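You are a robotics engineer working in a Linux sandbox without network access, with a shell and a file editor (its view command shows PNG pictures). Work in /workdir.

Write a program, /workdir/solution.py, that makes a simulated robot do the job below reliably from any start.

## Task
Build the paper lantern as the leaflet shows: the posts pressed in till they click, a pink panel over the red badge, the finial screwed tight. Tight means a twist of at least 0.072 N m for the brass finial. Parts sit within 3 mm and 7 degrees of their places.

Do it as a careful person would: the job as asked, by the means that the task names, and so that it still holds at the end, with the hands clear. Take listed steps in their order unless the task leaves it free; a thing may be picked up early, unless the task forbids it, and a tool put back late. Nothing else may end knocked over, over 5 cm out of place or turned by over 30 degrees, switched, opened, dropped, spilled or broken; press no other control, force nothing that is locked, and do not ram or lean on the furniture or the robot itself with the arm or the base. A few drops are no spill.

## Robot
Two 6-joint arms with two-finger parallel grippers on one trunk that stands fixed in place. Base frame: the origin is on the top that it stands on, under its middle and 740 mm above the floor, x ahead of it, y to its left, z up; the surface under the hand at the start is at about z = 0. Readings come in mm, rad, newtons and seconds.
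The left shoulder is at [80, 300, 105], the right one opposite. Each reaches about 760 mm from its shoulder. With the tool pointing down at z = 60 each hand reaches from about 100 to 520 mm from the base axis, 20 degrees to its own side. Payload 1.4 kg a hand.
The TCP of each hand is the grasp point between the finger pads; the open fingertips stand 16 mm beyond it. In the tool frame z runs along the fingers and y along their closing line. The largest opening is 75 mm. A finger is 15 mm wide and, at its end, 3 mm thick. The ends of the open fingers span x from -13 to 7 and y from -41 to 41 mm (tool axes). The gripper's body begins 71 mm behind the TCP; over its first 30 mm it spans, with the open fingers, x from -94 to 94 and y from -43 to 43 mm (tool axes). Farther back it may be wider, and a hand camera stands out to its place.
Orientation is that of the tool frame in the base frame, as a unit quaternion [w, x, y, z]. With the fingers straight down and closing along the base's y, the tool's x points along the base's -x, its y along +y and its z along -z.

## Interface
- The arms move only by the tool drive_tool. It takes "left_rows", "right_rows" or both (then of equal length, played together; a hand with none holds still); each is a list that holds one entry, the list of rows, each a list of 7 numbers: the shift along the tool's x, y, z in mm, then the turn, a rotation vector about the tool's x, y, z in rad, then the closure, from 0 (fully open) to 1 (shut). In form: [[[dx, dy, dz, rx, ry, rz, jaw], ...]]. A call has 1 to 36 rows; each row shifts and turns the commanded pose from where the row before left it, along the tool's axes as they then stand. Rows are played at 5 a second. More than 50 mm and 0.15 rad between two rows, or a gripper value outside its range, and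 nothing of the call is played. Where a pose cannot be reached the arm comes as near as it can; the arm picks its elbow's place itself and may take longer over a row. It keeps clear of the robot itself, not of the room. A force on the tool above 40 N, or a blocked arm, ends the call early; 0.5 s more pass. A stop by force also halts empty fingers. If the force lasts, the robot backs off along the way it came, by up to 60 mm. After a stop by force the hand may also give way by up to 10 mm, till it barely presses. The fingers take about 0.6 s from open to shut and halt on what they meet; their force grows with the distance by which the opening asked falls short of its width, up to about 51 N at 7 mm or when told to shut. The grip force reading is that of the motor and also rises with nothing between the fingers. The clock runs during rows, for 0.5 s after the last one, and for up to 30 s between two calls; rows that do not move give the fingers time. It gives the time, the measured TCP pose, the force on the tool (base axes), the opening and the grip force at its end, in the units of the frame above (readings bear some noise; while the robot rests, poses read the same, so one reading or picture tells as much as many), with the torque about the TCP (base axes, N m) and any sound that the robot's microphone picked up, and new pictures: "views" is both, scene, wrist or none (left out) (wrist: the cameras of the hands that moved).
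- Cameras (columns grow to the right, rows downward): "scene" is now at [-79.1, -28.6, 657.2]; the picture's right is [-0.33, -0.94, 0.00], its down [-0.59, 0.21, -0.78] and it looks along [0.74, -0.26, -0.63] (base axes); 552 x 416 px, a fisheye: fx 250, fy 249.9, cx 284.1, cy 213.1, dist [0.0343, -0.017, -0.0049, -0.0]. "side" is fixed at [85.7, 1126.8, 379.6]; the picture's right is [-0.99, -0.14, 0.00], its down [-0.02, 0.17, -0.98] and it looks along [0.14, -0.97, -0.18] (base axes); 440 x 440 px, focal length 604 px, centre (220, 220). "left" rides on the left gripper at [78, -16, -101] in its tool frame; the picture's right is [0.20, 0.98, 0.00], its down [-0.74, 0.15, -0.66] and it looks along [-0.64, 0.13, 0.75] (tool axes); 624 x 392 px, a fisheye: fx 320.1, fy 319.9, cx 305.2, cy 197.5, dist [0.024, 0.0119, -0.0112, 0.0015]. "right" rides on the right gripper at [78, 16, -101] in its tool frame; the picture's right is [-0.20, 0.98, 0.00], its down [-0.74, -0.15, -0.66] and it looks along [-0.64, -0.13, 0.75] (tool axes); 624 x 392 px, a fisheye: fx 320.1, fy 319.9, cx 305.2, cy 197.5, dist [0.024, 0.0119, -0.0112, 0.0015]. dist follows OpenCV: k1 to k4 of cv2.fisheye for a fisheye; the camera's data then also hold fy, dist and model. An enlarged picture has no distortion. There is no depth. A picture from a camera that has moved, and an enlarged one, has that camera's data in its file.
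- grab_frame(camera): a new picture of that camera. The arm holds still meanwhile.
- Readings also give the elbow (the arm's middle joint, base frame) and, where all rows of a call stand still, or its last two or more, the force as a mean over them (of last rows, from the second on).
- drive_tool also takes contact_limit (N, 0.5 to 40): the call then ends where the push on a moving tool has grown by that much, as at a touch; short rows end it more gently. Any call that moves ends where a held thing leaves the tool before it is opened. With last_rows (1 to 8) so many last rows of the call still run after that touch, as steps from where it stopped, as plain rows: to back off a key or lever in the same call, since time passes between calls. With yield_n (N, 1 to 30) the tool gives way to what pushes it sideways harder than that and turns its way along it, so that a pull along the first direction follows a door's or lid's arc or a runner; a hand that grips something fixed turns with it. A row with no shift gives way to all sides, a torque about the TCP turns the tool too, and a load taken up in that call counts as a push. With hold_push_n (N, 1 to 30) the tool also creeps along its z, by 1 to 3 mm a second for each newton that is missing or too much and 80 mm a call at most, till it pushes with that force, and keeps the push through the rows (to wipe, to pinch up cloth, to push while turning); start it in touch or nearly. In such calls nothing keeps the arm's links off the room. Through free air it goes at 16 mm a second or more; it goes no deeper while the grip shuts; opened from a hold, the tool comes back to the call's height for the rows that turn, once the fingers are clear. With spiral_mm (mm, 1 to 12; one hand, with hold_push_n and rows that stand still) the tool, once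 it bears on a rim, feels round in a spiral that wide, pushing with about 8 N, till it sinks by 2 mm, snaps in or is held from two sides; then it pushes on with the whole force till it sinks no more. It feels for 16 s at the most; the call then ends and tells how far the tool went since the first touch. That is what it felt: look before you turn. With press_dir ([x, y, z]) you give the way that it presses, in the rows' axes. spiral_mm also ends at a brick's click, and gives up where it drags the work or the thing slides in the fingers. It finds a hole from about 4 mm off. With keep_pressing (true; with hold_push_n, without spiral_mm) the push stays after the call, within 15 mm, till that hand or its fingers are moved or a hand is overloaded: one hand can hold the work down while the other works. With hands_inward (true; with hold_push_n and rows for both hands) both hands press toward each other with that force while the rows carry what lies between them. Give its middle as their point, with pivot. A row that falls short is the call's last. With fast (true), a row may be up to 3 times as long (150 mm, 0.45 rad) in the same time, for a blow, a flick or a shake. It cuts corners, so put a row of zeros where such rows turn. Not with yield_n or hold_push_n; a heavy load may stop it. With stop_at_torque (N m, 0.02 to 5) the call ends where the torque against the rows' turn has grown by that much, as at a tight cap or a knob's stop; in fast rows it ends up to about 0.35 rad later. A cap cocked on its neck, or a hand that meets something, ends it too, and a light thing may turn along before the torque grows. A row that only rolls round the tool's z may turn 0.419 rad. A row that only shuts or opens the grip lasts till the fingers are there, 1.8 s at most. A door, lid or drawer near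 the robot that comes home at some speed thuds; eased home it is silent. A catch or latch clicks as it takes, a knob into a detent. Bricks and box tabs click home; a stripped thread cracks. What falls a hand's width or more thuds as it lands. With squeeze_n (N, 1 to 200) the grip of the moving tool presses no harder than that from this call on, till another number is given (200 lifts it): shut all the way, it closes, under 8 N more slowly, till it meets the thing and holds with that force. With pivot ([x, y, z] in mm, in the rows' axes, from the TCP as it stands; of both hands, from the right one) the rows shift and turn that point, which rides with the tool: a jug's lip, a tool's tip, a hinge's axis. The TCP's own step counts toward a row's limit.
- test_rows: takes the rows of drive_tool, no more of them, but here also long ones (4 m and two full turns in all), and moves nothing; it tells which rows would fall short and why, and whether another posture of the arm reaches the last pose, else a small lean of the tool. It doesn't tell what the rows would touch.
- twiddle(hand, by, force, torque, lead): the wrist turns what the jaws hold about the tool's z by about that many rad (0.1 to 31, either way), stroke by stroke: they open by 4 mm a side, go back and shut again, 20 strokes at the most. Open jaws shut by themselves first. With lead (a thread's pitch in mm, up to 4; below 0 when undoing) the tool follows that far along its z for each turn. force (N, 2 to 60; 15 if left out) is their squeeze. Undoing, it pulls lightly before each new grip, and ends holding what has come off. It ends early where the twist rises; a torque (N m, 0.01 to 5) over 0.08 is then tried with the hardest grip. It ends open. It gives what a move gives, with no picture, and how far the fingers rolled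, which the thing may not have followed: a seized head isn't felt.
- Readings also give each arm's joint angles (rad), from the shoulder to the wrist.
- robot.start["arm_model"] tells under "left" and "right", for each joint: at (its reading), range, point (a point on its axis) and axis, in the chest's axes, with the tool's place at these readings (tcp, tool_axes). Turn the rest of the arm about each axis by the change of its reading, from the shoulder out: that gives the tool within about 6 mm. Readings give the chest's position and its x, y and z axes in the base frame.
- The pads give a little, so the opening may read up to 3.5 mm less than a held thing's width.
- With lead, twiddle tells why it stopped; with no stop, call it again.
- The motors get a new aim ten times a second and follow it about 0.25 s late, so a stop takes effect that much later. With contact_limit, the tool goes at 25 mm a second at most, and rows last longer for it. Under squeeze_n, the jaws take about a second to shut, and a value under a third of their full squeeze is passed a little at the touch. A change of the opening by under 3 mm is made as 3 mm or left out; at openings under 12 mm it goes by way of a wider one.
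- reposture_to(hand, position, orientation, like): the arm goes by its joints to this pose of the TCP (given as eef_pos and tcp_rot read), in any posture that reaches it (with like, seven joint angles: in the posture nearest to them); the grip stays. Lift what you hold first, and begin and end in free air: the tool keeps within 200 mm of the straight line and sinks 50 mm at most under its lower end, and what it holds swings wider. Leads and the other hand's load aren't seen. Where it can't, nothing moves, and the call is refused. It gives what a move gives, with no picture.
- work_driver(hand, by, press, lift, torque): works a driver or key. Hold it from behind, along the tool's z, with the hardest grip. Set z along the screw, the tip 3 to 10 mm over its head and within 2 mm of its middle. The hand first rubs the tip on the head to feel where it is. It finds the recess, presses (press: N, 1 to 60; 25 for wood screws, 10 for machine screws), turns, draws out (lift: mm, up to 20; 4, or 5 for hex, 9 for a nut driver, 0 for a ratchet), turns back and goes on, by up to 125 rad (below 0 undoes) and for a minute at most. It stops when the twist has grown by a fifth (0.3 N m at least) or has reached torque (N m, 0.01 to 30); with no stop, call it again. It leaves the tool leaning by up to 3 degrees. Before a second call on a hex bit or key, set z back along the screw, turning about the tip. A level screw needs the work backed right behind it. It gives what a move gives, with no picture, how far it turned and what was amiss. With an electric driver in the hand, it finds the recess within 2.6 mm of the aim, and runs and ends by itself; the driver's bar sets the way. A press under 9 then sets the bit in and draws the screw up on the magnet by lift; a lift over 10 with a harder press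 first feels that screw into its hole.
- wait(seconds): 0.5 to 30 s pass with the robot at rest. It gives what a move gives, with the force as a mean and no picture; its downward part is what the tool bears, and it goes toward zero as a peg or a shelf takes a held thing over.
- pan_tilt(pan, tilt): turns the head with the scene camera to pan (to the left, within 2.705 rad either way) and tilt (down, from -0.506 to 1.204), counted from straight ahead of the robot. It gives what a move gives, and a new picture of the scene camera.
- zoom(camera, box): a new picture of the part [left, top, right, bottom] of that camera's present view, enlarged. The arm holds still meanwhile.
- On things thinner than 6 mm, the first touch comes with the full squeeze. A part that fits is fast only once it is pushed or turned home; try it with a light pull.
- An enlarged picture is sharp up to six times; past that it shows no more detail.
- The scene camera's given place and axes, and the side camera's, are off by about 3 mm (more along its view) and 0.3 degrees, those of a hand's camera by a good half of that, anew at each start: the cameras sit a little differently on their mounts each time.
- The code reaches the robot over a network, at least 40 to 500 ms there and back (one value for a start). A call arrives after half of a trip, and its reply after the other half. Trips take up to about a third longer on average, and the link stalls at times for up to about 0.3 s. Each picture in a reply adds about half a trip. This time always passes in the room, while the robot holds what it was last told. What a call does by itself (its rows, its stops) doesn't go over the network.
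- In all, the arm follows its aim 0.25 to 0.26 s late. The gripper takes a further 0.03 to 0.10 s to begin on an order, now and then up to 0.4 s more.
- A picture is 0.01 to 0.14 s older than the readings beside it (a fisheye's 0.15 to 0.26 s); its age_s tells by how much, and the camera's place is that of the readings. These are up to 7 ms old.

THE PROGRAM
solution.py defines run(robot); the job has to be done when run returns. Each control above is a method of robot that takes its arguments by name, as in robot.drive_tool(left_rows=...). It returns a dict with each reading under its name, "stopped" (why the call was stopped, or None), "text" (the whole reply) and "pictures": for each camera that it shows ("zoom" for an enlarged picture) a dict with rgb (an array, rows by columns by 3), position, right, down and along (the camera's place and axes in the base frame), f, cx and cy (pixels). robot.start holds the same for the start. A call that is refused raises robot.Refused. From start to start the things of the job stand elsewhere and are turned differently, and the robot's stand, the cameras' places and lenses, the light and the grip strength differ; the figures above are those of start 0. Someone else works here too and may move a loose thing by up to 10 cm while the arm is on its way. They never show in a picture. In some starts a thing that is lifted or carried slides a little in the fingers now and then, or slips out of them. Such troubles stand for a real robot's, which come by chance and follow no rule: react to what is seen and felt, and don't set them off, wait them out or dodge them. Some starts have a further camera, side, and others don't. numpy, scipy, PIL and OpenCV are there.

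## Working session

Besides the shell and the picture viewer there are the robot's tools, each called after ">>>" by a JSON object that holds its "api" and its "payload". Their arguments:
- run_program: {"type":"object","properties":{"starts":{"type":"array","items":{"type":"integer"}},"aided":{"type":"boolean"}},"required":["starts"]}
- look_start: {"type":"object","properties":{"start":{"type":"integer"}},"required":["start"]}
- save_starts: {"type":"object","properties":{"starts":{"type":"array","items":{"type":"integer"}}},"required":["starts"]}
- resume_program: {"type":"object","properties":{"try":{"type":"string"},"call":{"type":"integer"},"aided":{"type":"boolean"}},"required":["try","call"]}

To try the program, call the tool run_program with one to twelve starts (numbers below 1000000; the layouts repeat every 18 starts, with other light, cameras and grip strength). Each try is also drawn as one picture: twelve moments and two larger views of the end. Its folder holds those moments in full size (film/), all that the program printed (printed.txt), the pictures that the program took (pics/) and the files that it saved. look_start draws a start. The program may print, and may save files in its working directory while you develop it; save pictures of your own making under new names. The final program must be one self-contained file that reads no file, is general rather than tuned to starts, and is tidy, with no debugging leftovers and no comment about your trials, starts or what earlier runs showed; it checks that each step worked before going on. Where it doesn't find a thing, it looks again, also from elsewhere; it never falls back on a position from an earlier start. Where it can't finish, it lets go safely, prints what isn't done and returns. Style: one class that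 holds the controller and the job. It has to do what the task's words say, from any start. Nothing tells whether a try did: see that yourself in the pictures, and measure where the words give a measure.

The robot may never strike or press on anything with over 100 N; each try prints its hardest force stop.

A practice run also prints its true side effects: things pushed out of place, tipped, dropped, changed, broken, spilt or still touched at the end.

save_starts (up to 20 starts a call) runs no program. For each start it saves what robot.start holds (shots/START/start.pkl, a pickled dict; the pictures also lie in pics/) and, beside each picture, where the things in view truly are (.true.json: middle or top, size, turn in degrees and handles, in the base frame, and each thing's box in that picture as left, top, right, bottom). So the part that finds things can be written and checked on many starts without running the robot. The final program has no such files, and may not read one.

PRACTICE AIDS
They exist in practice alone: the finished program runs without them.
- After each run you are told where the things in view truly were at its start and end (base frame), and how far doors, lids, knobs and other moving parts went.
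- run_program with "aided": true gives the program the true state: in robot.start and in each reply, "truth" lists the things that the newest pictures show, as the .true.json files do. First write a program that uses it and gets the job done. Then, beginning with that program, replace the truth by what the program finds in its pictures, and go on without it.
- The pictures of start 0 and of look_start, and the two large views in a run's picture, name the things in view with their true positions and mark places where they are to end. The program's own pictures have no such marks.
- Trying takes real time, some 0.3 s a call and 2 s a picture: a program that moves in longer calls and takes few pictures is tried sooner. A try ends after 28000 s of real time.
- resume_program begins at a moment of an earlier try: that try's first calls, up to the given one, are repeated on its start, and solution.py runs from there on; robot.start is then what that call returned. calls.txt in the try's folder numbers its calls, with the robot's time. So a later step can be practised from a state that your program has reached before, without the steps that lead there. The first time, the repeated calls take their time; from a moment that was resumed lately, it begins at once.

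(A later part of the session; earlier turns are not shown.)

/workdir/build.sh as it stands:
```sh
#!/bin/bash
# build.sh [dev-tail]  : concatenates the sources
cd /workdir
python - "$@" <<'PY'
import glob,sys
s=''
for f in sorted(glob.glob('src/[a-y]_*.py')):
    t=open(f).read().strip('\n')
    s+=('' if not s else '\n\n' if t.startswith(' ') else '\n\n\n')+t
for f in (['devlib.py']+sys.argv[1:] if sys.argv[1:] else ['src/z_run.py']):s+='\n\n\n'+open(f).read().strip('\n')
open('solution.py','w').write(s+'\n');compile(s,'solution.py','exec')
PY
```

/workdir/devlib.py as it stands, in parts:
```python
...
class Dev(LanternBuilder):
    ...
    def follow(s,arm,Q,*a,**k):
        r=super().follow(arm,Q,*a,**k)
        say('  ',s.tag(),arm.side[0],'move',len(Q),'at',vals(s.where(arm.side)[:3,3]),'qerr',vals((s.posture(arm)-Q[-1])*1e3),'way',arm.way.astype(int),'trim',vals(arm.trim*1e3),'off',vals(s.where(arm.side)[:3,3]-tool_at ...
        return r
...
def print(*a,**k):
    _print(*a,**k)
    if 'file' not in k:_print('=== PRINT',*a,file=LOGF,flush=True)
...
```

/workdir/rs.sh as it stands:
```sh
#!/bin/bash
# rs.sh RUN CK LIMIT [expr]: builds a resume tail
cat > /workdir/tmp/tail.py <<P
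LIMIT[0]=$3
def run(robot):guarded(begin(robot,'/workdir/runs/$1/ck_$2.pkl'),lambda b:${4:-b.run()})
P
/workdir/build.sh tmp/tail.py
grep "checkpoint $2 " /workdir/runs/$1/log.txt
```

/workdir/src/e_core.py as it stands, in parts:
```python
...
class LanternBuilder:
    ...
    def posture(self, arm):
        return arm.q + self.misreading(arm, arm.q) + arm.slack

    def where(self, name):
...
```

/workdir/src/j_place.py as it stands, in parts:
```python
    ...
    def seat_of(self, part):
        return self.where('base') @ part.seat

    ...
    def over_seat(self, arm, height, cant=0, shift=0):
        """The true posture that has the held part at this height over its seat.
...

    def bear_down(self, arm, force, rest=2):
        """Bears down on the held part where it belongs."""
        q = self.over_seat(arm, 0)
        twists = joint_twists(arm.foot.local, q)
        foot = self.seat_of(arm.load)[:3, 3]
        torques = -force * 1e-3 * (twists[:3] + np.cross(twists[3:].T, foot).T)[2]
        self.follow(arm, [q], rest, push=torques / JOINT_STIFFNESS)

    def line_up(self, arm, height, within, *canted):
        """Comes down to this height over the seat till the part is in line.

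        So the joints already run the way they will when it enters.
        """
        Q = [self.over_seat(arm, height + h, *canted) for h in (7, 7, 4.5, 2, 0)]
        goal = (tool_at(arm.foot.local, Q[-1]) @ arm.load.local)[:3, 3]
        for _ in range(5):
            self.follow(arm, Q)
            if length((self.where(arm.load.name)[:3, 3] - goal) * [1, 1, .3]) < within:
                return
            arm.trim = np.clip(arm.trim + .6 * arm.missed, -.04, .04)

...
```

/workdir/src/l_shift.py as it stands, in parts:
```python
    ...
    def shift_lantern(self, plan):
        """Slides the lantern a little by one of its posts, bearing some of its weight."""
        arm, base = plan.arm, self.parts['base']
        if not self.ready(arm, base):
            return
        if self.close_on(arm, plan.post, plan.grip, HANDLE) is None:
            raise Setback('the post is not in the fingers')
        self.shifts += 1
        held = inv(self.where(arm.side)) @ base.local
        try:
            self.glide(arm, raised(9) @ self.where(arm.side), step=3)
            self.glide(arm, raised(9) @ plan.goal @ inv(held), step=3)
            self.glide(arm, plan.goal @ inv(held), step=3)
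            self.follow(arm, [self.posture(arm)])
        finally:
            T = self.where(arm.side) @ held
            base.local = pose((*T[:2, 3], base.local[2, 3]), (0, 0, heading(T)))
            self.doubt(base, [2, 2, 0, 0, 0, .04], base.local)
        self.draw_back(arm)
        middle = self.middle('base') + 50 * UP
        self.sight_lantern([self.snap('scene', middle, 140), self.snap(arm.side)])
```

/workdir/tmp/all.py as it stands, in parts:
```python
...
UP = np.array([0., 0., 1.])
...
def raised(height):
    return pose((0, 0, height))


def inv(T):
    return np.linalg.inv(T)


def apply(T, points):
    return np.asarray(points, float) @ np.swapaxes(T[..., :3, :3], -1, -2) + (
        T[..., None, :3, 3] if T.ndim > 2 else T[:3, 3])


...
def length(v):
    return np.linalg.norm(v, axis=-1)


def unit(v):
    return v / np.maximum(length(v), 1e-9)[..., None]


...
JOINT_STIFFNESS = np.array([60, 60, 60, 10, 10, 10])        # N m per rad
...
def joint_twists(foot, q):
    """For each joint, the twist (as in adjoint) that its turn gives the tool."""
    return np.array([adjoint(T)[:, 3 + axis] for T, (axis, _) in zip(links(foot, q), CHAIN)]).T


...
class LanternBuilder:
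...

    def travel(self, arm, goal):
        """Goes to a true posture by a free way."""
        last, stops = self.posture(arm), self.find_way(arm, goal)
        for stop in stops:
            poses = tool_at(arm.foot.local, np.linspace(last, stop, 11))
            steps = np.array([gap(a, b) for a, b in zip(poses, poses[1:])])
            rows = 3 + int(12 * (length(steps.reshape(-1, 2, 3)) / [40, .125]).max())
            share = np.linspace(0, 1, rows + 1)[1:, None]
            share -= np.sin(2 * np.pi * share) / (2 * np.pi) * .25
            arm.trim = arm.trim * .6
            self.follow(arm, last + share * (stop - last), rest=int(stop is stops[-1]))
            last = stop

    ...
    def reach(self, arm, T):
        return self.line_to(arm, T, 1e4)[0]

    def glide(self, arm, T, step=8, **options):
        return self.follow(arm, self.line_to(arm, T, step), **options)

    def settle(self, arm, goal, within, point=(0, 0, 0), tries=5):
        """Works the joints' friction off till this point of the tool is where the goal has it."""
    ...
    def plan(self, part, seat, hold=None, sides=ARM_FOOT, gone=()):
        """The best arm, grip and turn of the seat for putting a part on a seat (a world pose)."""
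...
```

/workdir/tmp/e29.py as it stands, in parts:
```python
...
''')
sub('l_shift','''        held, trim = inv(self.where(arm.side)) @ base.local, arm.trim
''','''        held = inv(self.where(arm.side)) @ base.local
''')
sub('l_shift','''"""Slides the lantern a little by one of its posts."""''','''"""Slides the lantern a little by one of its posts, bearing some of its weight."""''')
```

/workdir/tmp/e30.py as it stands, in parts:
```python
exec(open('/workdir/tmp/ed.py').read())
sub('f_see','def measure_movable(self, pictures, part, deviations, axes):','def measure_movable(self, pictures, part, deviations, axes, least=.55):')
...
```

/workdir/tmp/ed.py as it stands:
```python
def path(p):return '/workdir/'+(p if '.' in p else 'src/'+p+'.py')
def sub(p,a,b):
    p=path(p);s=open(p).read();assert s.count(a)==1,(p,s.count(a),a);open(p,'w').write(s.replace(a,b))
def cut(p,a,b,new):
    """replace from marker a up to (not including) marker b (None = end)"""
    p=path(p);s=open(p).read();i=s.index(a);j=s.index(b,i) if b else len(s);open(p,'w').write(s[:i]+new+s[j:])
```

```bash
cd /workdir; grep -v "see " runs/039_start1023/log.txt | cut -c1-200; ls runs/039_start1023/film | head -20; cat src/b_arm.py | sed -n 1,75p
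```

```text
#263 t0 checkpoint shift263 call 263
#263 t0 === SHIFT right post 1 -0.0 36.0 0.0 | -0.0 -0.0 0.0
   #264 t527 r move 9 at 244.2 -154.6 225.5 qerr 1.0 1.6 -5.7 0.4 -1.8 -1.4 way [-1 -1 -1  1 -1 -1] trim 0.1 2.5 -1.9 -2.1 -3.4 -0.6 off 0.1 0.8 1.8 F -0.2 2.7 0.3 w 39.7
   #265 t531 r move 17 at 255.4 -178.7 121.7 qerr -3.3 -0.5 -0.6 -0.1 2.2 -3.8 way [-1  1  1  1 -1 -1] trim 0.1 1.5 -1.1 -1.3 -2.1 -0.3 off 0.8 -0.8 0.2 F -2.6 3.4 -0.6 w 39.7
   #266 t533 r move 7 at 216.4 -181.1 96.6 qerr -6.9 7.9 -4.4 3.2 3.5 -8.6 way [-1  1 -1  1 -1  1] trim 0.0 0.9 -0.7 -0.8 -1.2 -0.2 off 1.6 -1.3 -0.4 F -2.9 -0.2 -0.5 w 39.7
   #268 t537 r move 7 at 197.0 -152.5 62.4 qerr -10.8 6.3 -9.3 17.3 2.4 -17.8 way [ 1 -1  1 -1 -1  1] trim 0.0 0.9 -0.7 -0.8 -1.2 -0.2 off 1.2 -1.9 1.2 F 3.3 -0.7 0.2 w 39.7
   #270 t538 r move 1 at 195.6 -151.0 60.9 qerr -0.3 4.7 -2.5 3.6 1.5 -0.5 way [ 1 -1  1 -1 -1  1] trim 5.5 -2.3 4.0 -9.4 -2.4 8.7 off -0.1 -0.3 -0.2 F 3.0 -0.8 1.3 w 39.7
   #272 t541 r move 4 at 195.0 -151.9 63.6 qerr 1.5 10.3 20.2 -25.3 5.8 0.6 way [ 1 -1 -1  1 -1  1] trim 5.5 -2.3 4.0 -9.4 -2.4 8.7 off -0.5 -0.9 -7.1 F 1.0 0.3 -7.3 w 17.2
   #273 t545 r move 13 at 206.9 -142.8 70.5 qerr 0.6 -2.7 10.6 84.3 10.6 11.9 way [ 1  1 -1 -1 -1  1] trim 5.5 -2.3 4.0 -9.4 -2.4 8.7 off -19.7 -11.1 -0.3 F -5.7 -5.8 0.4 w 17.2
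   #274 t548 r move 9 at 205.7 -143.3 68.3 qerr 0.3 -16.5 -5.5 117.3 10.6 -2.4 way [ 1  1  1 -1 -1 -1] trim 5.5 -2.3 4.0 -9.4 -2.4 8.7 off -20.9 -11.6 6.6 F -2.5 -5.3 10.2 w 17.3
   #275 t549 r move 1 at 204.1 -144.0 69.1 qerr 0.0 -4.4 1.2 6.8 -0.0 0.0 way [ 1  1  1 -1 -1 -1] trim 5.5 -2.3 4.0 -9.4 -2.4 8.7 off -1.5 -0.7 0.8 F -2.2 -3.6 2.6 w 17.3
   #277 t553 r move 7 at 224.3 -172.7 104.7 qerr -3.2 0.5 1.9 2.1 -1.2 -11.6 way [-1  1 -1  1  1 -1] trim 5.5 -2.3 4.0 -9.4 -2.4 8.7 off -0.1 -0.3 -0.3 F -4.3 1.0 -2.5 w 40.4
#279 t553 === MOVED base 1.6 1.3 0.0 | -0.0 0.0 0.0
#279 t553 === SHIFTED 0.1 30.6 -0.0 | -0.0 -0.0 -0.2
   truth base [215.0, -87.0, 13.0] -58.0 0 est 214.5 -88.3 13.1 -57.8 0.0
#279 t553 checkpoint end call 279
=== PRINT calls 279 pics 4 clock 552.8 real 49
00_0s.png
01_33s.png
02_59s.png
03_85s.png
04_119s.png
05_149s.png
06_189s.png
07_235s.png
08_305s.png
09_361s.png
10_449s.png
11_553s.png
# ---------------------------------------------------------------- the arms

ARM_FOOT = {'left': pose((60, 300, 0)), 'right': pose((60, -300, 0))}
CHAIN = [(2, raised(0)), (1, pose((20, 0, 105))), (1, raised(264)),
         (1, pose((-60, 0, 245))), (0, raised(74)), (2, raised(0))]
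FLANGE_TO_TCP = pose((44, 0, 166.25))
JOINT_LOW = np.array([-2.3, -1.5, 0.4, -1.53, -1.45, -2.05])
JOINT_HIGH = np.array([2.3, 2.0, 3.0, 1.53, 1.45, 2.05])
LINK_WEIGHTS = [(1, 1.47, (0, 0, 132)), (2, .98, (-54, 0, 121)), (3, .47, (-54, 0, 58)),
                (4, .4, (0, 0, 3)), (5, .75, (0, 0, 70))]
JOINT_PLAY = np.array([2.8, 0, 0, 0, 1.5, .7]) * 1e-3
JOINT_SAG = np.array([0, .55, 1.8, 4.5, 18, 0]) * 1e-3      # rad per N m
JOINT_LAG = np.array([4, 8, 8.5, 8, 8, 6]) * 1e-3           # what friction takes of a command
SLACK = np.array([1.6, .7, .7, .9, 1., .8]) * 1e-3          # what stays unknown after a move
JOINT_STIFFNESS = np.array([60, 60, 60, 10, 10, 10])        # N m per rad
LENS = {'left': np.array([78., -16, -101]), 'right': np.array([78., 16, -101])}


def links(foot, q):
    """The frames of the six links and of the tool, for any array of postures."""
    T, frames = foot, []
    for k, (axis, offset) in enumerate(CHAIN):
        T = T @ offset @ spin(axis, q[..., k])
        frames.append(T)
    return frames + [T @ FLANGE_TO_TCP]


def tool_at(foot, q):
    return links(foot, q)[-1]


def joints_for(foot, T):
    """The posture for each tool pose, NaN where it is out of reach."""
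    T = inv(foot) @ T
    wrist = (T @ inv(FLANGE_TO_TCP))[..., :3, 3]
    swing = np.arctan2(wrist[..., 1], wrist[..., 0])
    R = spin(2, -swing) @ T
    across = -np.arcsin(np.clip(R[..., 1, 2], -1, 1))
    pitch = wrap(np.arctan2(R[..., 0, 2], R[..., 2, 2]) - 2) + 2
    R = spin(0, -across) @ spin(1, -pitch) @ R
    out = length(wrist[..., :2]) - 20 - 74 * np.sin(pitch)
    high = wrist[..., 2] - 105 - 74 * np.cos(pitch)
    upper, lower = 264, np.hypot(245, 60)
    cosine = (out ** 2 + high ** 2 - upper ** 2 - lower ** 2) / (2 * upper * lower)
    bend = np.arccos(np.where(abs(cosine) < 1, cosine, np.nan))
    shoulder = np.arctan2(out, high) - np.arctan2(
        lower * np.sin(bend), upper + lower * np.cos(bend))
    elbow = bend + np.arctan2(60, 245)
    return np.stack([swing, shoulder, elbow, pitch - shoulder - elbow, across,
                     np.arctan2(R[..., 1, 0], R[..., 0, 0])], -1)


def joint_room(q):
    """How far each posture is from the nearest joint limit."""
    return np.nan_to_num(np.minimum(q - JOINT_LOW, JOINT_HIGH - q).min(-1), nan=-1)


def joint_twists(foot, q):
    """For each joint, the twist (as in adjoint) that its turn gives the tool."""
    return np.array([adjoint(T)[:, 3 + axis] for T, (axis, _) in zip(links(foot, q), CHAIN)]).T


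def weight_torques(q):
    """The torque in N m that the arm's own weight puts on each joint."""
    frames = links(np.eye(4), q)
    torques, mass, moment = np.zeros(np.shape(q)), 0, 0
    for k, kilos, middle in LINK_WEIGHTS[::-1]:
        T = frames[k]
        mass += kilos
        moment = moment + kilos * (T[..., :3, :3] @ middle + T[..., :3, 3])
        torque = np.cross(moment - mass * T[..., :3, 3], -9.81e-3 * UP)
        torques[..., k] = (torque * T[..., :3, CHAIN[k][0]]).sum(-1)
    return torques
```

View /workdir/runs/039_start1023/film.png

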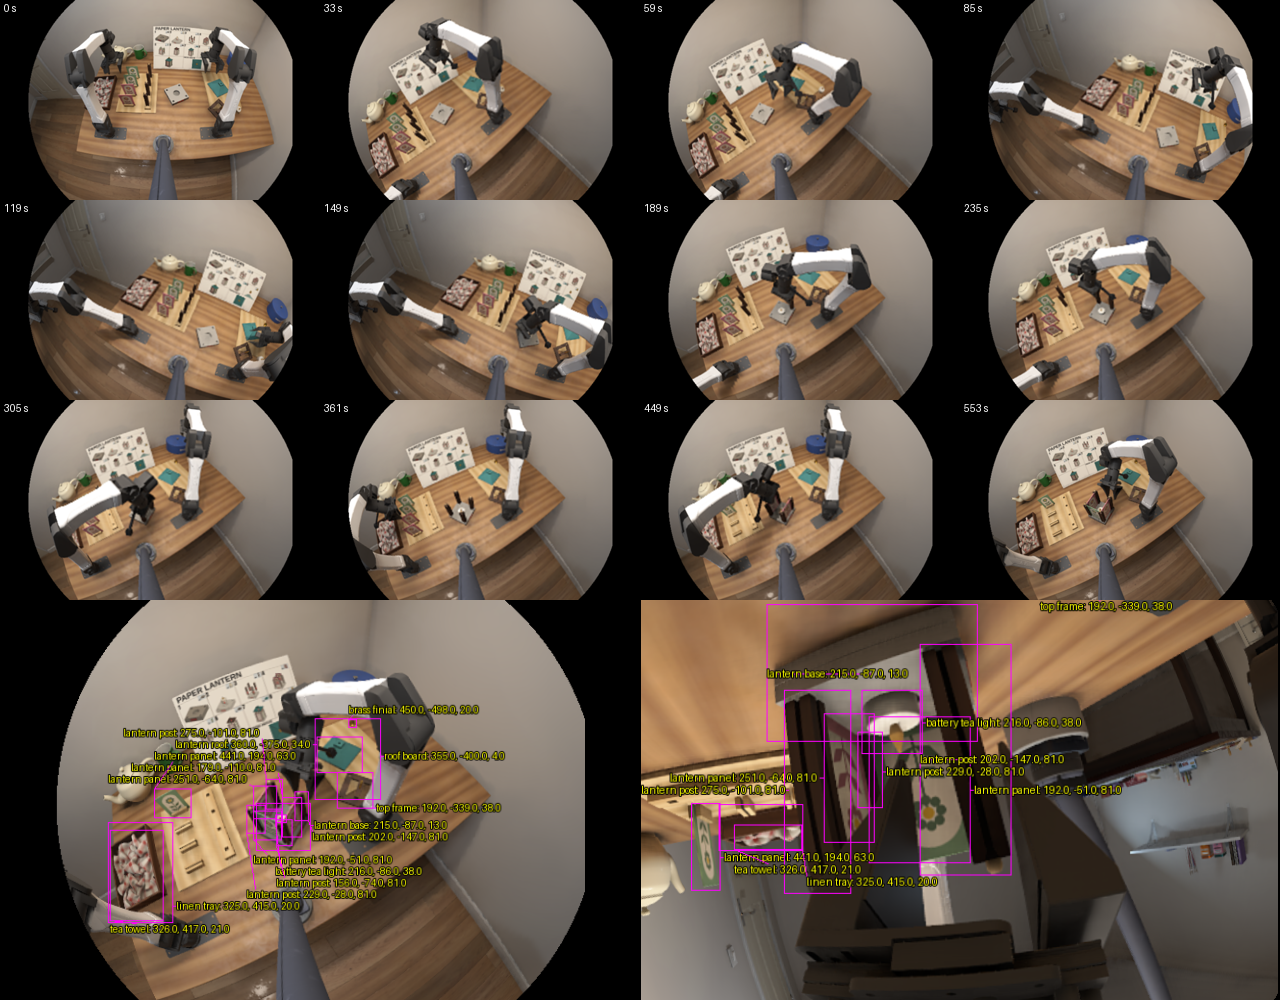

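```bash
cd /workdir && cat > tmp/e31.py <<'E'
exec(open('/workdir/tmp/ed.py').read())
sub('l_shift','''            self.glide(arm, raised(9) @ self.where(arm.side), step=3)
            self.glide(arm, raised(9) @ plan.goal @ inv(held), step=3)
            self.glide(arm, plan.goal @ inv(held), step=3)
            self.follow(arm, [self.posture(arm)])
''','''            self.glide(arm, plan.goal @ inv(held), step=3)
            goal = self.reach(arm, plan.goal @ inv(held))
            for force in (1.5, 3, 4.5, 6):
                middle = apply(self.where(arm.side) @ held, (0, 0, 0))
                short = (plan.goal[:3, 3] - middle) * [1, 1, 0]
                if length(short) > 8:
                    self.bear(arm, goal, force * unit(short) + UP, middle)
            self.settle(arm, goal, 4, tries=3)
            arm.trim = trim
            self.follow(arm, [self.posture(arm)])
''')
sub('l_shift','''        held = inv(self.where(arm.side)) @ base.local
''','''        held, trim = inv(self.where(arm.side)) @ base.local, arm.trim
''')
sub('l_shift','''"""Slides the lantern a little by one of its posts, bearing some of its weight."""''','''"""Slides the lantern a little by one of its posts."""''')
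cut('j_place','    def bear_down(','    def line_up(','''    def bear_down(self, arm, force):
        """Bears down on the held part where it belongs."""
        self.bear(arm, self.over_seat(arm, 0), -force * UP, self.seat_of(arm.load)[:3, 3])

''')
sub('g_move','''    def travel(self, arm, goal):''','''    def bear(self, arm, q, force, point):
        """Leads the soft joints past a posture, so that the hand puts a force on a point."""
        twists = joint_twists(arm.foot.local, q)
        torques = 1e-3 * force @ (twists[:3] + np.cross(twists[3:].T, point).T)
        self.follow(arm, [q], 2, push=torques / JOINT_STIFFNESS)

    def travel(self, arm, goal):''')
E
python tmp/e31.py; sed -n '/def bear_down/,/def line_up/p' src/j_place.py; grep -n "bear_down" src/*.py; ./rs.sh 037_start1023 shift263 300 "b.shift_lantern(b.plan_shift())"
```

```text
    def bear_down(self, arm, force):
        """Bears down on the held part where it belongs."""
        self.bear(arm, self.over_seat(arm, 0), -force * UP, self.seat_of(arm.load)[:3, 3])

    def line_up(self, arm, height, within, *canted):
src/j_place.py:125:    def bear_down(self, arm, force):
src/j_place.py:207:                self.bear_down(arm, force)
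src/j_place.py:208:        self.bear_down(arm, 0)
src/j_place.py:253:            self.bear_down(arm, hold.press)
src/j_place.py:254:            self.bear_down(arm, 0)
#263 t515 checkpoint shift263 call 263
```

>>> {"api": "resume_program", "payload": {"try": "037_start1023", "call": 263, "aided": true}}

```text
start 1023: the program ran to its end; ended at 552 s after 17 calls; force stops 0; side effects: none; picture: runs/040_start1023/film.png
truly, at the start (base frame, mm): lantern base middle [303.0, -81.0, 13.0], turned -65.0 degrees; lantern panel middle [233.0, 200.0, 63.0], turned -92.0 degrees; lantern panel middle [373.0, 196.0, 63.0], turned -92.0 degrees; lantern panel middle [303.0, 198.0, 63.0], turned -92.0 degrees; lantern panel middle [443.0, 194.0, 63.0], turned -92.0 degrees; battery tea light middle [188.0, -472.0, 28.0], turned -19.0 degrees; top frame middle [192.0, -339.0, 38.0], turned 127.0 degrees; lantern roof middle [360.0, -375.0, 34.0], turned -66.0 degrees; lantern post middle [228.0, 88.0, 77.0], turned -92.0 degrees; lantern post middle [298.0, 86.0, 77.0], turned -92.0 degrees; lantern post middle [368.0, 84.0, 77.0], turned -92.0 degrees; lantern post middle [438.0, 82.0, 77.0], turned -92.0 degrees; brass finial middle [450.0, -498.0, 20.0], turned 148.0 degrees; roof board middle [355.0, -400.0, 4.0], turned -90.0 degrees; tea towel middle [326.0, 417.0, 21.0], its own corners [[207.0, 488.0, 7.0], [207.0, 332.0, 19.0], [443.0, 346.0, 7.0], [443.0, 487.0, 7.0]], 32% lying open; linen tray middle [325.0, 415.0, 20.0], turned -90.0 degrees
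truly, at the end (base frame, mm): lantern base middle [243.0, -73.0, 13.0], turned -60.0 degrees; lantern panel middle [281.0, -51.0, 81.0], turned -60.0 degrees; lantern panel middle [222.0, -35.0, 81.0], turned -150.0 degrees; lantern panel middle [206.0, -94.0, 81.0], turned -60.0 degrees; lantern panel middle [441.0, 194.0, 63.0], turned -92.0 degrees; battery tea light middle [244.0, -72.0, 38.0], turned 116.0 degrees; top frame middle [192.0, -339.0, 38.0], turned 127.0 degrees; lantern roof middle [360.0, -375.0, 34.0], turned -66.0 degrees; lantern post middle [228.0, -131.0, 81.0], turned -150.0 degrees; lantern post middle [303.0, -88.0, 81.0], turned -150.0 degrees; lantern post middle [185.0, -57.0, 81.0], turned -150.0 degrees; lantern post middle [260.0, -14.0, 81.0], turned -150.0 degrees; brass finial middle [450.0, -498.0, 20.0], turned 133.0 degrees; tea towel middle [326.0, 417.0, 21.0], its own corners [[207.0, 488.0, 7.0], [207.0, 332.0, 19.0], [443.0, 346.0, 7.0], [443.0, 487.0, 7.0]], 32% lying open; linen tray middle [325.0, 415.0, 20.0], turned -90.0 degrees; roof board middle [355.0, -400.0, 4.0], turned -90.0 degrees
calls 280 pics 4 clock 551.8 real 50
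```

```bash
cd /workdir && grep -v "see " runs/040_start1023/log.txt | cut -c1-200
```

```text
#263 t0 checkpoint shift263 call 263
#263 t0 === SHIFT right post 1 -0.0 36.0 0.0 | -0.0 -0.0 0.0
   #264 t527 r move 9 at 244.1 -154.2 225.6 qerr 3.5 0.5 -4.3 -1.9 -0.7 -2.5 way [-1 -1 -1  1 -1 -1] trim 0.1 2.5 -1.9 -2.1 -3.4 -0.6 off 0.0 1.2 1.9 F -1.3 4.4 0.9 w 39.7
   #265 t531 r move 17 at 256.0 -178.5 121.6 qerr -6.2 9.6 -6.8 4.3 -1.8 -4.2 way [-1  1  1  1 -1 -1] trim 0.1 1.5 -1.1 -1.3 -2.1 -0.3 off 1.5 -0.6 0.1 F -0.8 1.7 0.8 w 39.7
   #266 t534 r move 7 at 216.2 -180.5 96.8 qerr -4.7 6.5 -4.0 2.0 2.1 -8.7 way [-1  1 -1  1 -1  1] trim 0.0 0.9 -0.7 -0.8 -1.2 -0.2 off 1.5 -0.7 -0.3 F -2.9 0.7 -2.6 w 39.7
   #268 t537 r move 7 at 196.7 -152.1 62.4 qerr -8.0 2.5 -7.2 15.0 2.6 -18.0 way [ 1 -1  1 -1 -1  1] trim 0.0 0.9 -0.7 -0.8 -1.2 -0.2 off 0.8 -1.5 1.3 F 4.7 -1.6 0.9 w 39.7
   #270 t538 r move 1 at 196.2 -150.9 61.2 qerr -2.9 2.1 -1.7 2.3 -0.3 -0.1 way [ 1 -1  1 -1 -1  1] trim 4.1 -0.4 3.0 -8.3 -2.5 8.8 off 0.3 -0.4 0.1 F 4.9 -1.6 0.4 w 39.7
   #272 t543 r move 13 at 202.5 -144.2 69.4 qerr -3.5 -30.5 3.8 123.3 2.3 16.5 way [ 1  1 -1 -1 -1  1] trim 4.1 -0.4 3.0 -8.3 -2.5 8.8 off -24.7 -12.9 8.3 F -7.9 -6.3 7.7 w 17.3
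   #273 t544 r move 1 at 202.9 -144.0 69.5 qerr -3.5 -31.0 3.4 122.6 2.3 12.5 way [ 1  1 -1 -1 -1 -1] trim 4.1 -0.4 3.0 -8.3 -2.5 8.8 off -24.2 -12.7 8.4 F -8.7 -7.0 5.9 w 17.3
   #274 t546 r move 1 at 230.8 -129.4 62.7 qerr 2.5 -9.5 -0.7 -17.8 2.4 6.1 way [ 1  1 -1 -1 -1 -1] trim 4.1 -0.4 3.0 -8.3 -2.5 8.8 off 3.6 1.9 1.6 F -5.2 -2.7 -2.7 w 17.2
   #275 t547 r move 1 at 227.9 -130.7 61.6 qerr 0.9 -2.8 0.5 -6.0 -0.8 6.1 way [-1  1  1  1 -1 -1] trim 2.8 4.4 3.3 0.7 -3.7 5.7 off 0.7 0.7 0.4 F -1.3 0.3 1.5 w 17.2
   #276 t548 r move 1 at 228.4 -130.4 61.4 qerr 0.0 0.9 -0.4 -2.1 0.0 1.0 way [-1  1  1  1 -1 -1] trim 4.1 -0.4 3.0 -8.3 -2.5 8.8 off 0.5 0.2 -0.1 F 1.4 -1.0 2.7 w 17.2
   #278 t552 r move 7 at 244.5 -159.4 95.1 qerr 3.1 -5.2 10.8 -10.9 -1.3 4.2 way [-1  1 -1  1  1 -1] trim 4.1 -0.4 3.0 -8.3 -2.5 8.8 off -1.1 0.5 -1.6 F -2.7 1.9 -1.2 w 40.1
#280 t552 === MOVED base 2.6 -0.8 0.0 | -0.0 0.0 -1.8
#280 t552 === SHIFTED -2.7 -1.2 -0.0 | -0.0 -0.0 2.0
   truth base [243.0, -73.0, 13.0] -60.0 0 est 243.0 -73.8 13.1 -60.0 0.0
#280 t552 checkpoint end call 280
=== PRINT calls 280 pics 4 clock 551.8 real 50
```

```bash
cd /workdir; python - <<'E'
import glob,re
for f in sorted(glob.glob('runs/03[1357]_*/log.txt')):
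    held=None
    for l in open(f):
        m=re.search(r'=== place (.*)',l)
        if m:held=m.group(1).strip()
        if ' placed ' in l or 'LOSE' in l:
            if 'LOSE' in l and 'finial' not in l:print(f[5:-8],l.strip()[:80])
            held=None
        m=re.search(r'MOVED (.*?) (\S+ \S+ \S+) \| (\S+ \S+ \S+)',l)
        if m and m.group(1)==held:
            v=[float(x) for x in (m.group(2)+' '+m.group(3)).split()]
            if max(map(abs,v[:3]))>4.5 or max(map(abs,v[3:]))>4:print(f[5:-8],l.strip()[:100])
        if 'sighted False' in l and held:print(f[5:-8],held,l.strip()[:100])
E
```

```text
031_start110 #302 t536 === MOVED green panel 4 16.6 -0.1 2.5 | 0.0 -8.4 0.0
031_start110 #307 t544 === MOVED green panel 4 13.2 -0.1 3.7 | 0.1 -7.4 -0.1
031_start111 #224 t482 === MOVED green panel 3 -1.1 0.1 -9.4 | 0.1 1.1 0.1
031_start111 #308 t652 === MOVED roof -1.1 0.5 -5.5 | 0.5 0.7 0.2
031_start115 #232 t434 === MOVED pink panel 1 -7.3 -0.3 -6.8 | -0.1 1.5 -0.0
031_start115 #312 t588 === MOVED frame 0.5 -0.5 -23.2 | -0.1 -0.1 -0.2
031_start117 #198 t335 === LOSE pink panel 1
031_start119 #184 t314 === MOVED pink panel 1 -1.6 0.1 4.6 | 0.1 0.5 -0.0
031_start120 #172 t310 === MOVED post 4 -0.9 -0.5 -5.0 | -0.1 -1.5 -0.0
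031_start120 #332 t592 === MOVED pink panel 2 6.7 -0.2 -0.6 | -0.1 -3.6 -0.0
031_start121 #72 t119 === MOVED post 1 -0.1 -5.6 3.9 | -6.3 0.0 -0.0
031_start121 #82 t136 === MOVED post 1 0.2 9.8 -10.4 | 7.6 -0.1 0.0
031_start121 #112 t176 === MOVED post 1 -0.4 -5.4 6.2 | -3.5 0.2 0.0
031_start123 #303 t529 === LOSE base
031_start124 #304 t563 === MOVED green panel 4 1.4 -0.5 -7.5 | -0.2 -2.4 -0.3
033_start126 #31 t68 === LOSE light
033_start126 #172 t290 === MOVED post 4 -12.4 -0.1 1.9 | -0.1 8.9 -0.1
033_start126 #223 t382 === MOVED pink panel 2 5.2 -0.1 0.4 | -0.0 -3.0 -0.0
033_start126 #232 t399 === MOVED pink panel 2 5.3 -0.1 0.4 | -0.0 -3.1 -0.0
033_start126 #239 t412 === MOVED pink panel 2 5.0 -0.0 0.8 | -0.0 -3.1 -0.0
033_start136 #269 t492 === MOVED green panel 3 5.6 0.5 0.2 | 0.2 -0.8 -0.1
033_start136 #281 t514 === MOVED green panel 3 -4.9 -0.1 -1.7 | -0.1 2.4 0.1
035_start1009 #40 t67 === LOSE base
035_start1015 #303 t530 === LOSE roof
035_start1016 #132 t274 === MOVED post 3 1.6 0.4 -6.0 | 0.1 0.1 -0.0
035_start1019 #270 t566 === MOVED green panel 4 4.6 0.1 -2.6 | 0.1 -4.3 0.1
037_start1009 #150 t250 === MOVED post 4 -10.1 -0.9 1.5 | -0.5 8.3 -0.3
037_start1023 #36 t70 === LOSE base
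037_start1024 #252 t457 === MOVED green panel 3 4.6 -0.4 -6.9 | -0.1 -1.5 -0.2
037_start1024 #260 t471 === MOVED green panel 3 -2.7 0.4 6.1 | 0.2 1.2 0.3
037_start1025 #264 t485 === MOVED green panel 4 -3.3 -0.5 -4.9 | -0.3 0.8 0.4
037_start1031 #143 t250 === MOVED post 4 5.3 1.2 -7.8 | 0.6 -1.6 -0.1
037_start1031 #146 t253 === MOVED post 4 -3.8 -0.1 7.4 | -0.1 1.5 -0.0
037_start1035 #329 t647 === MOVED green panel 4 -0.9 0.2 -6.3 | -0.1 0.7 -0.0
037_start1035 #377 t734 === MOVED roof -1.6 0.0 -5.2 | 0.3 0.4 -0.2
```

```bash
cd /workdir && grep -B7 -A3 "LOSE pink" runs/031_start117/log.txt | cut -c1-220; echo; grep -B6 -A3 "LOSE roof" runs/035_start1015/log.txt | cut -c1-260; echo; grep -h "left the tool" runs/03[1357]_*/log.txt | cut -c1-200; grep -l "left the tool" runs/03[1357]_*/log.txt; grep -h "PRINT" runs/03[1357]_*/log.txt | grep -v "calls\|is built" | sort | uniq -c
```

```text
   #191 t330 l move 18 at 224.2 485.2 175.2 qerr -2.4 -4.1 13.0 -11.5 0.6 -0.7 way [ 1  1 -1  1 -1 -1] trim -0.1 -2.6 -3.4 3.0 -0.2 0.7 off 0.6 -0.5 -2.3 F -0.6 -2.6 -3.7 w 24.0
   #192 t332 l move 6 at 223.6 490.4 111.8 qerr -2.9 -4.3 12.9 -10.0 -3.0 3.1 way [ 1  1  1 -1  1 -1] trim -0.1 -1.5 -2.1 1.8 -0.1 0.4 off -0.5 -0.8 -2.2 F -0.5 -2.1 0.4 w 24.0
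   #193 t332 see left camera pink panel 1 True sc 0.61 sh 292 su 5 d 0.1 1.2 -0.0 | -4.6 0.0 0.3 cpu 0.16
   #194 t333 l move 1 at 233.9 491.0 110.9 qerr 0.2 -3.6 14.5 -14.6 3.5 -0.4 way [-1  1 -1  1 -1 -1] trim 1.4 0.6 -8.5 6.8 1.4 -1.1 off 0.3 -0.5 -2.8 F -2.9 -1.4 -1.9 w 24.0
   #195 t335 l move 6 at 229.7 500.5 64.5 qerr -4.0 -2.4 4.4 -0.9 -1.8 -9.4 way [ 1  1  1 -1 -1  1] trim 1.4 0.6 -8.5 6.8 1.4 -1.1 off 0.3 -1.3 -0.5 F 1.1 -0.2 1.7 w 24.0
   #196 t335 see left camera pink panel 1 False sc 0.39 sh 505 su 13 d 0.0 0.0 0.0 | -0.0 -0.0 0.0 cpu 0.12
   #197 t335 see left camera pink panel 1 False sc 0.44 sh 519 su 7 d 0.0 0.0 0.0 | 0.0 -0.0 -0.0 cpu 0.13
#198 t335 === LOSE pink panel 1
   truth pink panel 1 [226.0, 521.0, 63.0] -88.0 2 est 228.6 519.1 62.7 -88.0 4.6
=== PRINT the pink panel 1 is not where it was
#198 t335 checkpoint lost198 call 198

   #300 t527 r move 6 at 303.2 -142.4 265.0 qerr -1.2 0.9 8.3 -8.2 0.8 -4.2 way [-1 -1 -1 -1  1  1] trim -0.3 -0.7 0.3 0.3 0.3 0.0 off 1.4 0.1 -2.1 F 0.1 -0.5 -3.0 w 47.9
   #301 t530 r move 12 at 404.9 -353.5 91.8 qerr -0.7 4.5 1.1 -6.1 -6.8 -2.7 way [-1  1  1 -1 -1 -1] trim -0.2 -0.4 0.2 0.2 0.2 0.0 off 1.2 0.6 -1.2 F -1.2 0.7 0.6 w 47.9
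   #302 t530 see right camera roof False sc 0.17 sh 839 su 2 d 0.0 -0.0 0.0 | 0.0 -0.0 0.0 cpu 0.24
   #302 t530 see right camera roof False sc 0.35 sh 927 su 4 d 0.0 -0.0 0.0 | 0.0 -0.0 0.0 cpu 0.50
#302 t530    loose roof right camera f320 428.1 -354.2 0.0 merit 0.29 score 0.35 share 0.96 at 484.1 -337.7 1.5 lean 2
   #303 t530 see scene roof False sc 0.16 sh 1653 su 1 d 0.0 -0.0 0.0 | -0.0 -0.0 -0.0 cpu 0.17
#303 t530 === LOSE roof
   truth roof [348.0, -350.0, 34.0] -88.0 0 est 428.1 -354.2 33.5 -0.1 0.1
=== PRINT the roof is not where it was
#303 t530 checkpoint lost303 call 303

   #493 drive_tool ['heard: thud', 'stops so far: 1, the hardest at 41 N', 'stopped in row 9 (right hand): the held thing left the tool; the commanded pose is now the measured one']
   #354 drive_tool ['stopped in row 7 (right hand): the held thing left the tool; the commanded pose is now the measured one']
   #382 drive_tool ['stopped in row 7 (right hand): the held thing left the tool; the commanded pose is now the measured one']
runs/031_start120/log.txt
runs/033_start121/log.txt
      1 === PRINT    ~~~~~~~~~~~~~^^^^^^
      1 === PRINT (lambda: self.fit_next(sort), lambda: not self.open_seats(sort))
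      1 === PRINT Giving up: no arm can put a light in its place. Not done: 1 x light, 4 x post, 2 x pink panel, 2 x green panel, 1 x frame, 1 x roof, the finial
      1 === PRINT Giving up: the finial has moved in the fingers. Not done: the finial
     10 === PRINT built
      7 === PRINT no arm can put a light in its place
      2 === PRINT no arm can put a pink panel in its place
      7 === PRINT no free way for the left arm
      3 === PRINT the base is not where it was
      8 === PRINT the finial has moved in the fingers
      3 === PRINT the finial has slipped from the fingers
     10 === PRINT the finial is not where it was
      1 === PRINT the left arm was stopped in row 1 (left hand): the force on the tool passed its limit at 40 N (the readings are from after the stop); the commanded pose is now the measured one
      1 === PRINT the left arm was stopped in row 2 (left hand): the force on the tool passed its limit at 41 N (the readings are from after the stop); the commanded pose is now the measured one
      2 === PRINT the light is not where it was
      1 === PRINT the pink panel 1 is not where it was
      1 === PRINT the right arm was stopped in row 1 (right hand): the force on the tool passed its limit at 40 N (the readings are from after the stop); the commanded pose is now the measured one
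      1 === PRINT the right arm was stopped in row 2 (right hand): the force on the tool passed its limit at 40 N (the readings are from after the stop); the commanded pose is now the measured one
      1 === PRINT the right arm was stopped in row 2 (right hand): the force on the tool passed its limit at 41 N (the readings are from after the stop); the commanded pose is now the measured one
      1 === PRINT the right arm was stopped in row 3 (right hand): the force on the tool passed its limit at 40 N (the readings are from after the stop); the commanded pose is now the measured one
      8 === PRINT the right camera does not find the base
      1 === PRINT the roof is not where it was
```

```bash
cd /workdir && grep -B8 -A12 "left the tool" runs/031_start120/log.txt | cut -c1-170; grep -n "PRINT" runs/031_start120/log.txt | cut -c1-150
```

```text
   #488 t860 see right camera finial True sc 0.76 sh 312 su 0 d -0.0 0.2 -0.1 | -0.0 0.0 -0.2 cpu 0.13
   #489 drive_tool ['stops so far: 1, the hardest at 41 N']
   #489 t862 r move 1 at 421.2 -352.3 24.9 qerr -4.2 0.7 5.6 -0.5 -0.0 -7.0 way [ 1  1 -1  1 -1  1] trim 13.5 -3.8 -11.3 0.7 -1.7 12.7 off -2.0 -1.6 -1.8 F -4.6 -1.0 -1.2
   #490 drive_tool ['stops so far: 1, the hardest at 41 N']
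   #490 t863 r move 1 at 422.9 -351.7 26.7 qerr -2.0 -1.1 1.7 -0.9 -0.0 -6.6 way [ 1 -1 -1  1 -1  1] trim 15.6 -4.1 -14.2 1.0 -1.7 16.2 off -0.4 -1.0 -0.0 F -2.8 -0.7 -2.
   #491 drive_tool ['stops so far: 1, the hardest at 41 N']
   #492 drive_tool ['stops so far: 1, the hardest at 41 N']
   #492 t867 r move 6 at 426.4 -350.3 48.1 qerr 1.9 19.7 -5.1 -2.5 -0.0 3.3 way [ 1 -1 -1  1 -1  1] trim 15.6 -4.1 -14.2 1.0 -1.7 16.2 off 1.2 0.7 -5.2 F 0.0 -0.7 -3.6 w 
   #493 drive_tool ['heard: thud', 'stops so far: 1, the hardest at 41 N', 'stopped in row 9 (right hand): the held thing left the tool; the commanded pose is now the mea
#493 t869 === LOSE finial
   truth finial [430.0, -341.0, 23.0] -144.0 0 est 392.7 -220.1 141.4 41.4 1.8
=== PRINT the finial has slipped from the fingers
#493 t869 checkpoint lost493 call 493
   #494 drive_tool ['stops so far: 1, the hardest at 41 N']
   #495 drive_tool ['stops so far: 1, the hardest at 41 N']
   #495 t873 r move 7 at 375.9 -229.6 182.7 qerr 11.4 -4.5 2.8 -11.0 1.3 14.3 way [-1 -1 -1  1 -1 -1] trim 9.4 -2.5 -8.5 0.6 -1.0 9.7 off 0.5 4.2 1.1 F -1.2 1.3 -3.4 w 36
#496 t873    loose finial scene f654 435.0 -344.0 0.0 merit 1.19 score 0.95 share 1.00 at 434.8 -343.7 3.7 lean 0
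#497 t873    loose finial scene f1527 434.8 -343.8 0.0 merit 1.15 score 0.91 share 1.00 at 435.2 -343.5 4.0 lean 0
   #497 t873 see scene finial True sc 0.91 sh 236 su 0 d 0.2 -0.1 -0.2 | 0.0 0.0 0.2 cpu 0.05
#497 t873    rests finial (np.float64(7.999537355466501),) -3.5 2.2 4.2 | -0.3 0.0 -0.0
#497 t873 === pick finial right tilt 24 z 19
290:=== PRINT the left arm was stopped in row 2 (left hand): the force on the tool passed its limit at 41 N (the readings are from after the stop); th
1016:=== PRINT the finial has slipped from the fingers
1425:=== PRINT built
1524:=== PRINT calls 748 pics 173 clock 1314.0 real 1979
```

```bash
cd /workdir && cp -r src old/src_040 && ./build.sh && wc -l solution.py && awk 'length>100' solution.py | wc -l && python -m pyflakes solution.py 2>&1 | head; grep -n "#" solution.py | grep -v "# ---" ; grep -nE "open\(|pickle|truth|import " solution.py; sed -n 1,30p solution.py; cat src/e_core.py | sed -n 1,75p
```

```text
2349 solution.py
0
python3.13: No module named pyflakes
116:JOINT_SAG = np.array([0, .55, 1.8, 4.5, 18, 0]) * 1e-3      # rad per N m
117:JOINT_LAG = np.array([4, 8, 8.5, 8, 8, 6]) * 1e-3           # what friction takes of a command
118:SLACK = np.array([1.6, .7, .7, .9, 1., .8]) * 1e-3          # what stays unknown after a move
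119:JOINT_STIFFNESS = np.array([60, 60, 60, 10, 10, 10])        # N m per rad
316:    block(2000, 2000, -500, 0),                                     # the table
317:    block(300, 2000, 0, 145, (832, 0)),                             # its far side, with crockery
318:    (pose((512, 0, 0), (0, 29 * DEG, 0)) @ pose((50, 0, 155)),      # and the leaning leaflet
320:    block(50, 50, 0, 110),                                          # the trunk
446:HOVER = 6           # how far over its opening a part waits
447:SEATED = [.6, .6, .8, .008, .008, .015]     # the play of a part on its seat
448:SLIDE = [6, .3, 8, .005, .08, .08]          # how a part may slide in the fingers
449:CANT = 9 * DEG      # of a panel as it enters its grooves
450:HARD = 75           # the cost of a plan that leaves an arm too little room
454:BOARD = 8           # the top of the board that the roof lies on
455:ROD_TOP = 8         # over the roof
456:PITCH = 1           # of the rod's thread
457:TIGHT = .072        # N m
458:ENOUGH = 1.7 * TIGHT    # as read, with a margin for the joints' friction
471:FINEST = np.array([.08, .08, .08, .0012, .0012, .0012])     # no fit is trusted beyond this
7:from contextlib import suppress
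8:from types import SimpleNamespace as Record
10:import cv2
11:import numpy as np
12:from scipy.sparse.csgraph import dijkstra
13:from scipy.spatial import ConvexHull
14:from scipy.spatial.transform import Rotation
"""Builds the paper lantern of the leaflet with two soft arms.

Lengths are in mm, angles in rad, poses are 4x4 matrices. The parts are found by
fitting their outlines to the pictures. One Kalman filter holds the parts' poses
together with the errors of the arms and the cameras.
"""
from contextlib import suppress
from types import SimpleNamespace as Record

import cv2
import numpy as np
from scipy.sparse.csgraph import dijkstra
from scipy.spatial import ConvexHull
from scipy.spatial.transform import Rotation

DEG = np.pi / 180
UP = np.array([0., 0., 1.])
CORNERS = [(1, 1), (-1, 1), (-1, -1), (1, -1)]


# ---------------------------------------------------------------- poses

def pose(place=(0, 0, 0), turn=(0, 0, 0)):
    """The pose with this place and this rotation vector."""
    T = np.eye(4)
    T[:3, :3] = cv2.Rodrigues(np.array(turn, float))[0]
    T[:3, 3] = place
    return T


# ---------------------------------------------------------------- the controller and the job

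class Setback(Exception):
    """A step did not go as planned. The weight tells how much patience that takes."""

    def __init__(self, text, weight=1):
        super().__init__(text)
        self.weight = weight


class LanternBuilder:

    def __init__(self, robot):
        self.robot = robot
        self.random = np.random.default_rng(1)
        self.kinds = make_kinds()
        self.covariance = np.zeros((0, 0))
        self.nodes, self.parts, self.lost, self.hints, self.arms = {}, {}, {}, {}, {}
        self.racks, self.spare, self.strokes = [], None, None
        self.badge_seen, self.tight, self.shifts, self.heard = False, False, 0, ''
        start = robot.start
        self.right_bound, self.left_bound = start['right_eef_pos'][1] - 135, None
        self.wide_view = start['pictures']['scene']
        self.head = camera_pose(self.wide_view)
        self.add_node('scene', 'head', np.eye(4), [3, 3, 6, .006, .006, .006])
        self.add_node('close-up', None, np.eye(4), np.zeros(6))
        for side in ARM_FOOT:
            self.add_arm(side, start)

    # ------------------------------------------------------------ what is where

    def add_states(self, deviations):
        n = len(self.covariance)
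        self.covariance = np.pad(self.covariance, (0, len(deviations)))
        self.covariance[n:, n:] = np.diag(np.square(deviations))
        return slice(n, n + len(deviations))

    def add_node(self, name, parent, local, deviations):
        self.nodes[name] = Record(name=name, parent=parent, local=local,
                                  states=self.add_states(deviations))
        return self.nodes[name]

    def add_arm(self, side, start):
        """An arm truly stands off its readings by its foot, joint offsets, sag and slack."""
        read = self.read_pose(start, side)
        mount = inv(read) @ camera_pose(start['pictures'][side])
        arm = self.arms[side] = Record(
            side=side, aim=read, q=joints_for(ARM_FOOT[side], read), mount=mount,
            width=start[side + '_width'], jaw=1 - min(start[side + '_width'] / 75, 1),
            force=np.zeros(3), load=None, way=np.zeros(6), trim=np.zeros(6), missed=np.zeros(6),
            calibrated=False, aside=np.zeros(2), hold=None,
            offset=np.zeros(6), sag=JOINT_SAG.copy(), slack=np.zeros(6),
            foot=self.add_node(side + ' foot', None, ARM_FOOT[side], [10, 10, 10, .01, .025, .005]),
            offset_states=self.add_states([.03, .025, .025, .05, .035, .045]),
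            sag_states=self.add_states(JOINT_SAG * .4 + 2e-4),
            slack_states=self.add_states(SLACK))
        self.add_node(side + ' camera', side, mount, [1.5, 1.5, 2, .004, .004, .004])
        read_q = arm.q
        for swing in (-.8, 0, .8):
            for rest in ((0, 1.8, 1.3), (.7, 1.1, 1.1)):
                arm.q = np.array([swing, *rest, 0, 0])
                T, twists = self.frame(side)
                error = gap(T, tool_at(ARM_FOOT[side], arm.q))
                trust = np.diag([1 / 12 ** 2] * 3 + [0] * 3)
                self.correct(adjoint(inv(T)) @ twists, trust, trust @ error)
        arm.q = read_q

    @staticmethod
    def read_pose(reply, side):
        w, x, y, z = reply[side + '_tcp_rot']
        return pose(reply[side + '_eef_pos'], Rotation.from_quat([x, y, z, w]).as_rotvec())

    @staticmethod
    def misreading(arm, q):
        return arm.offset + arm.sag * weight_torques(q)
```

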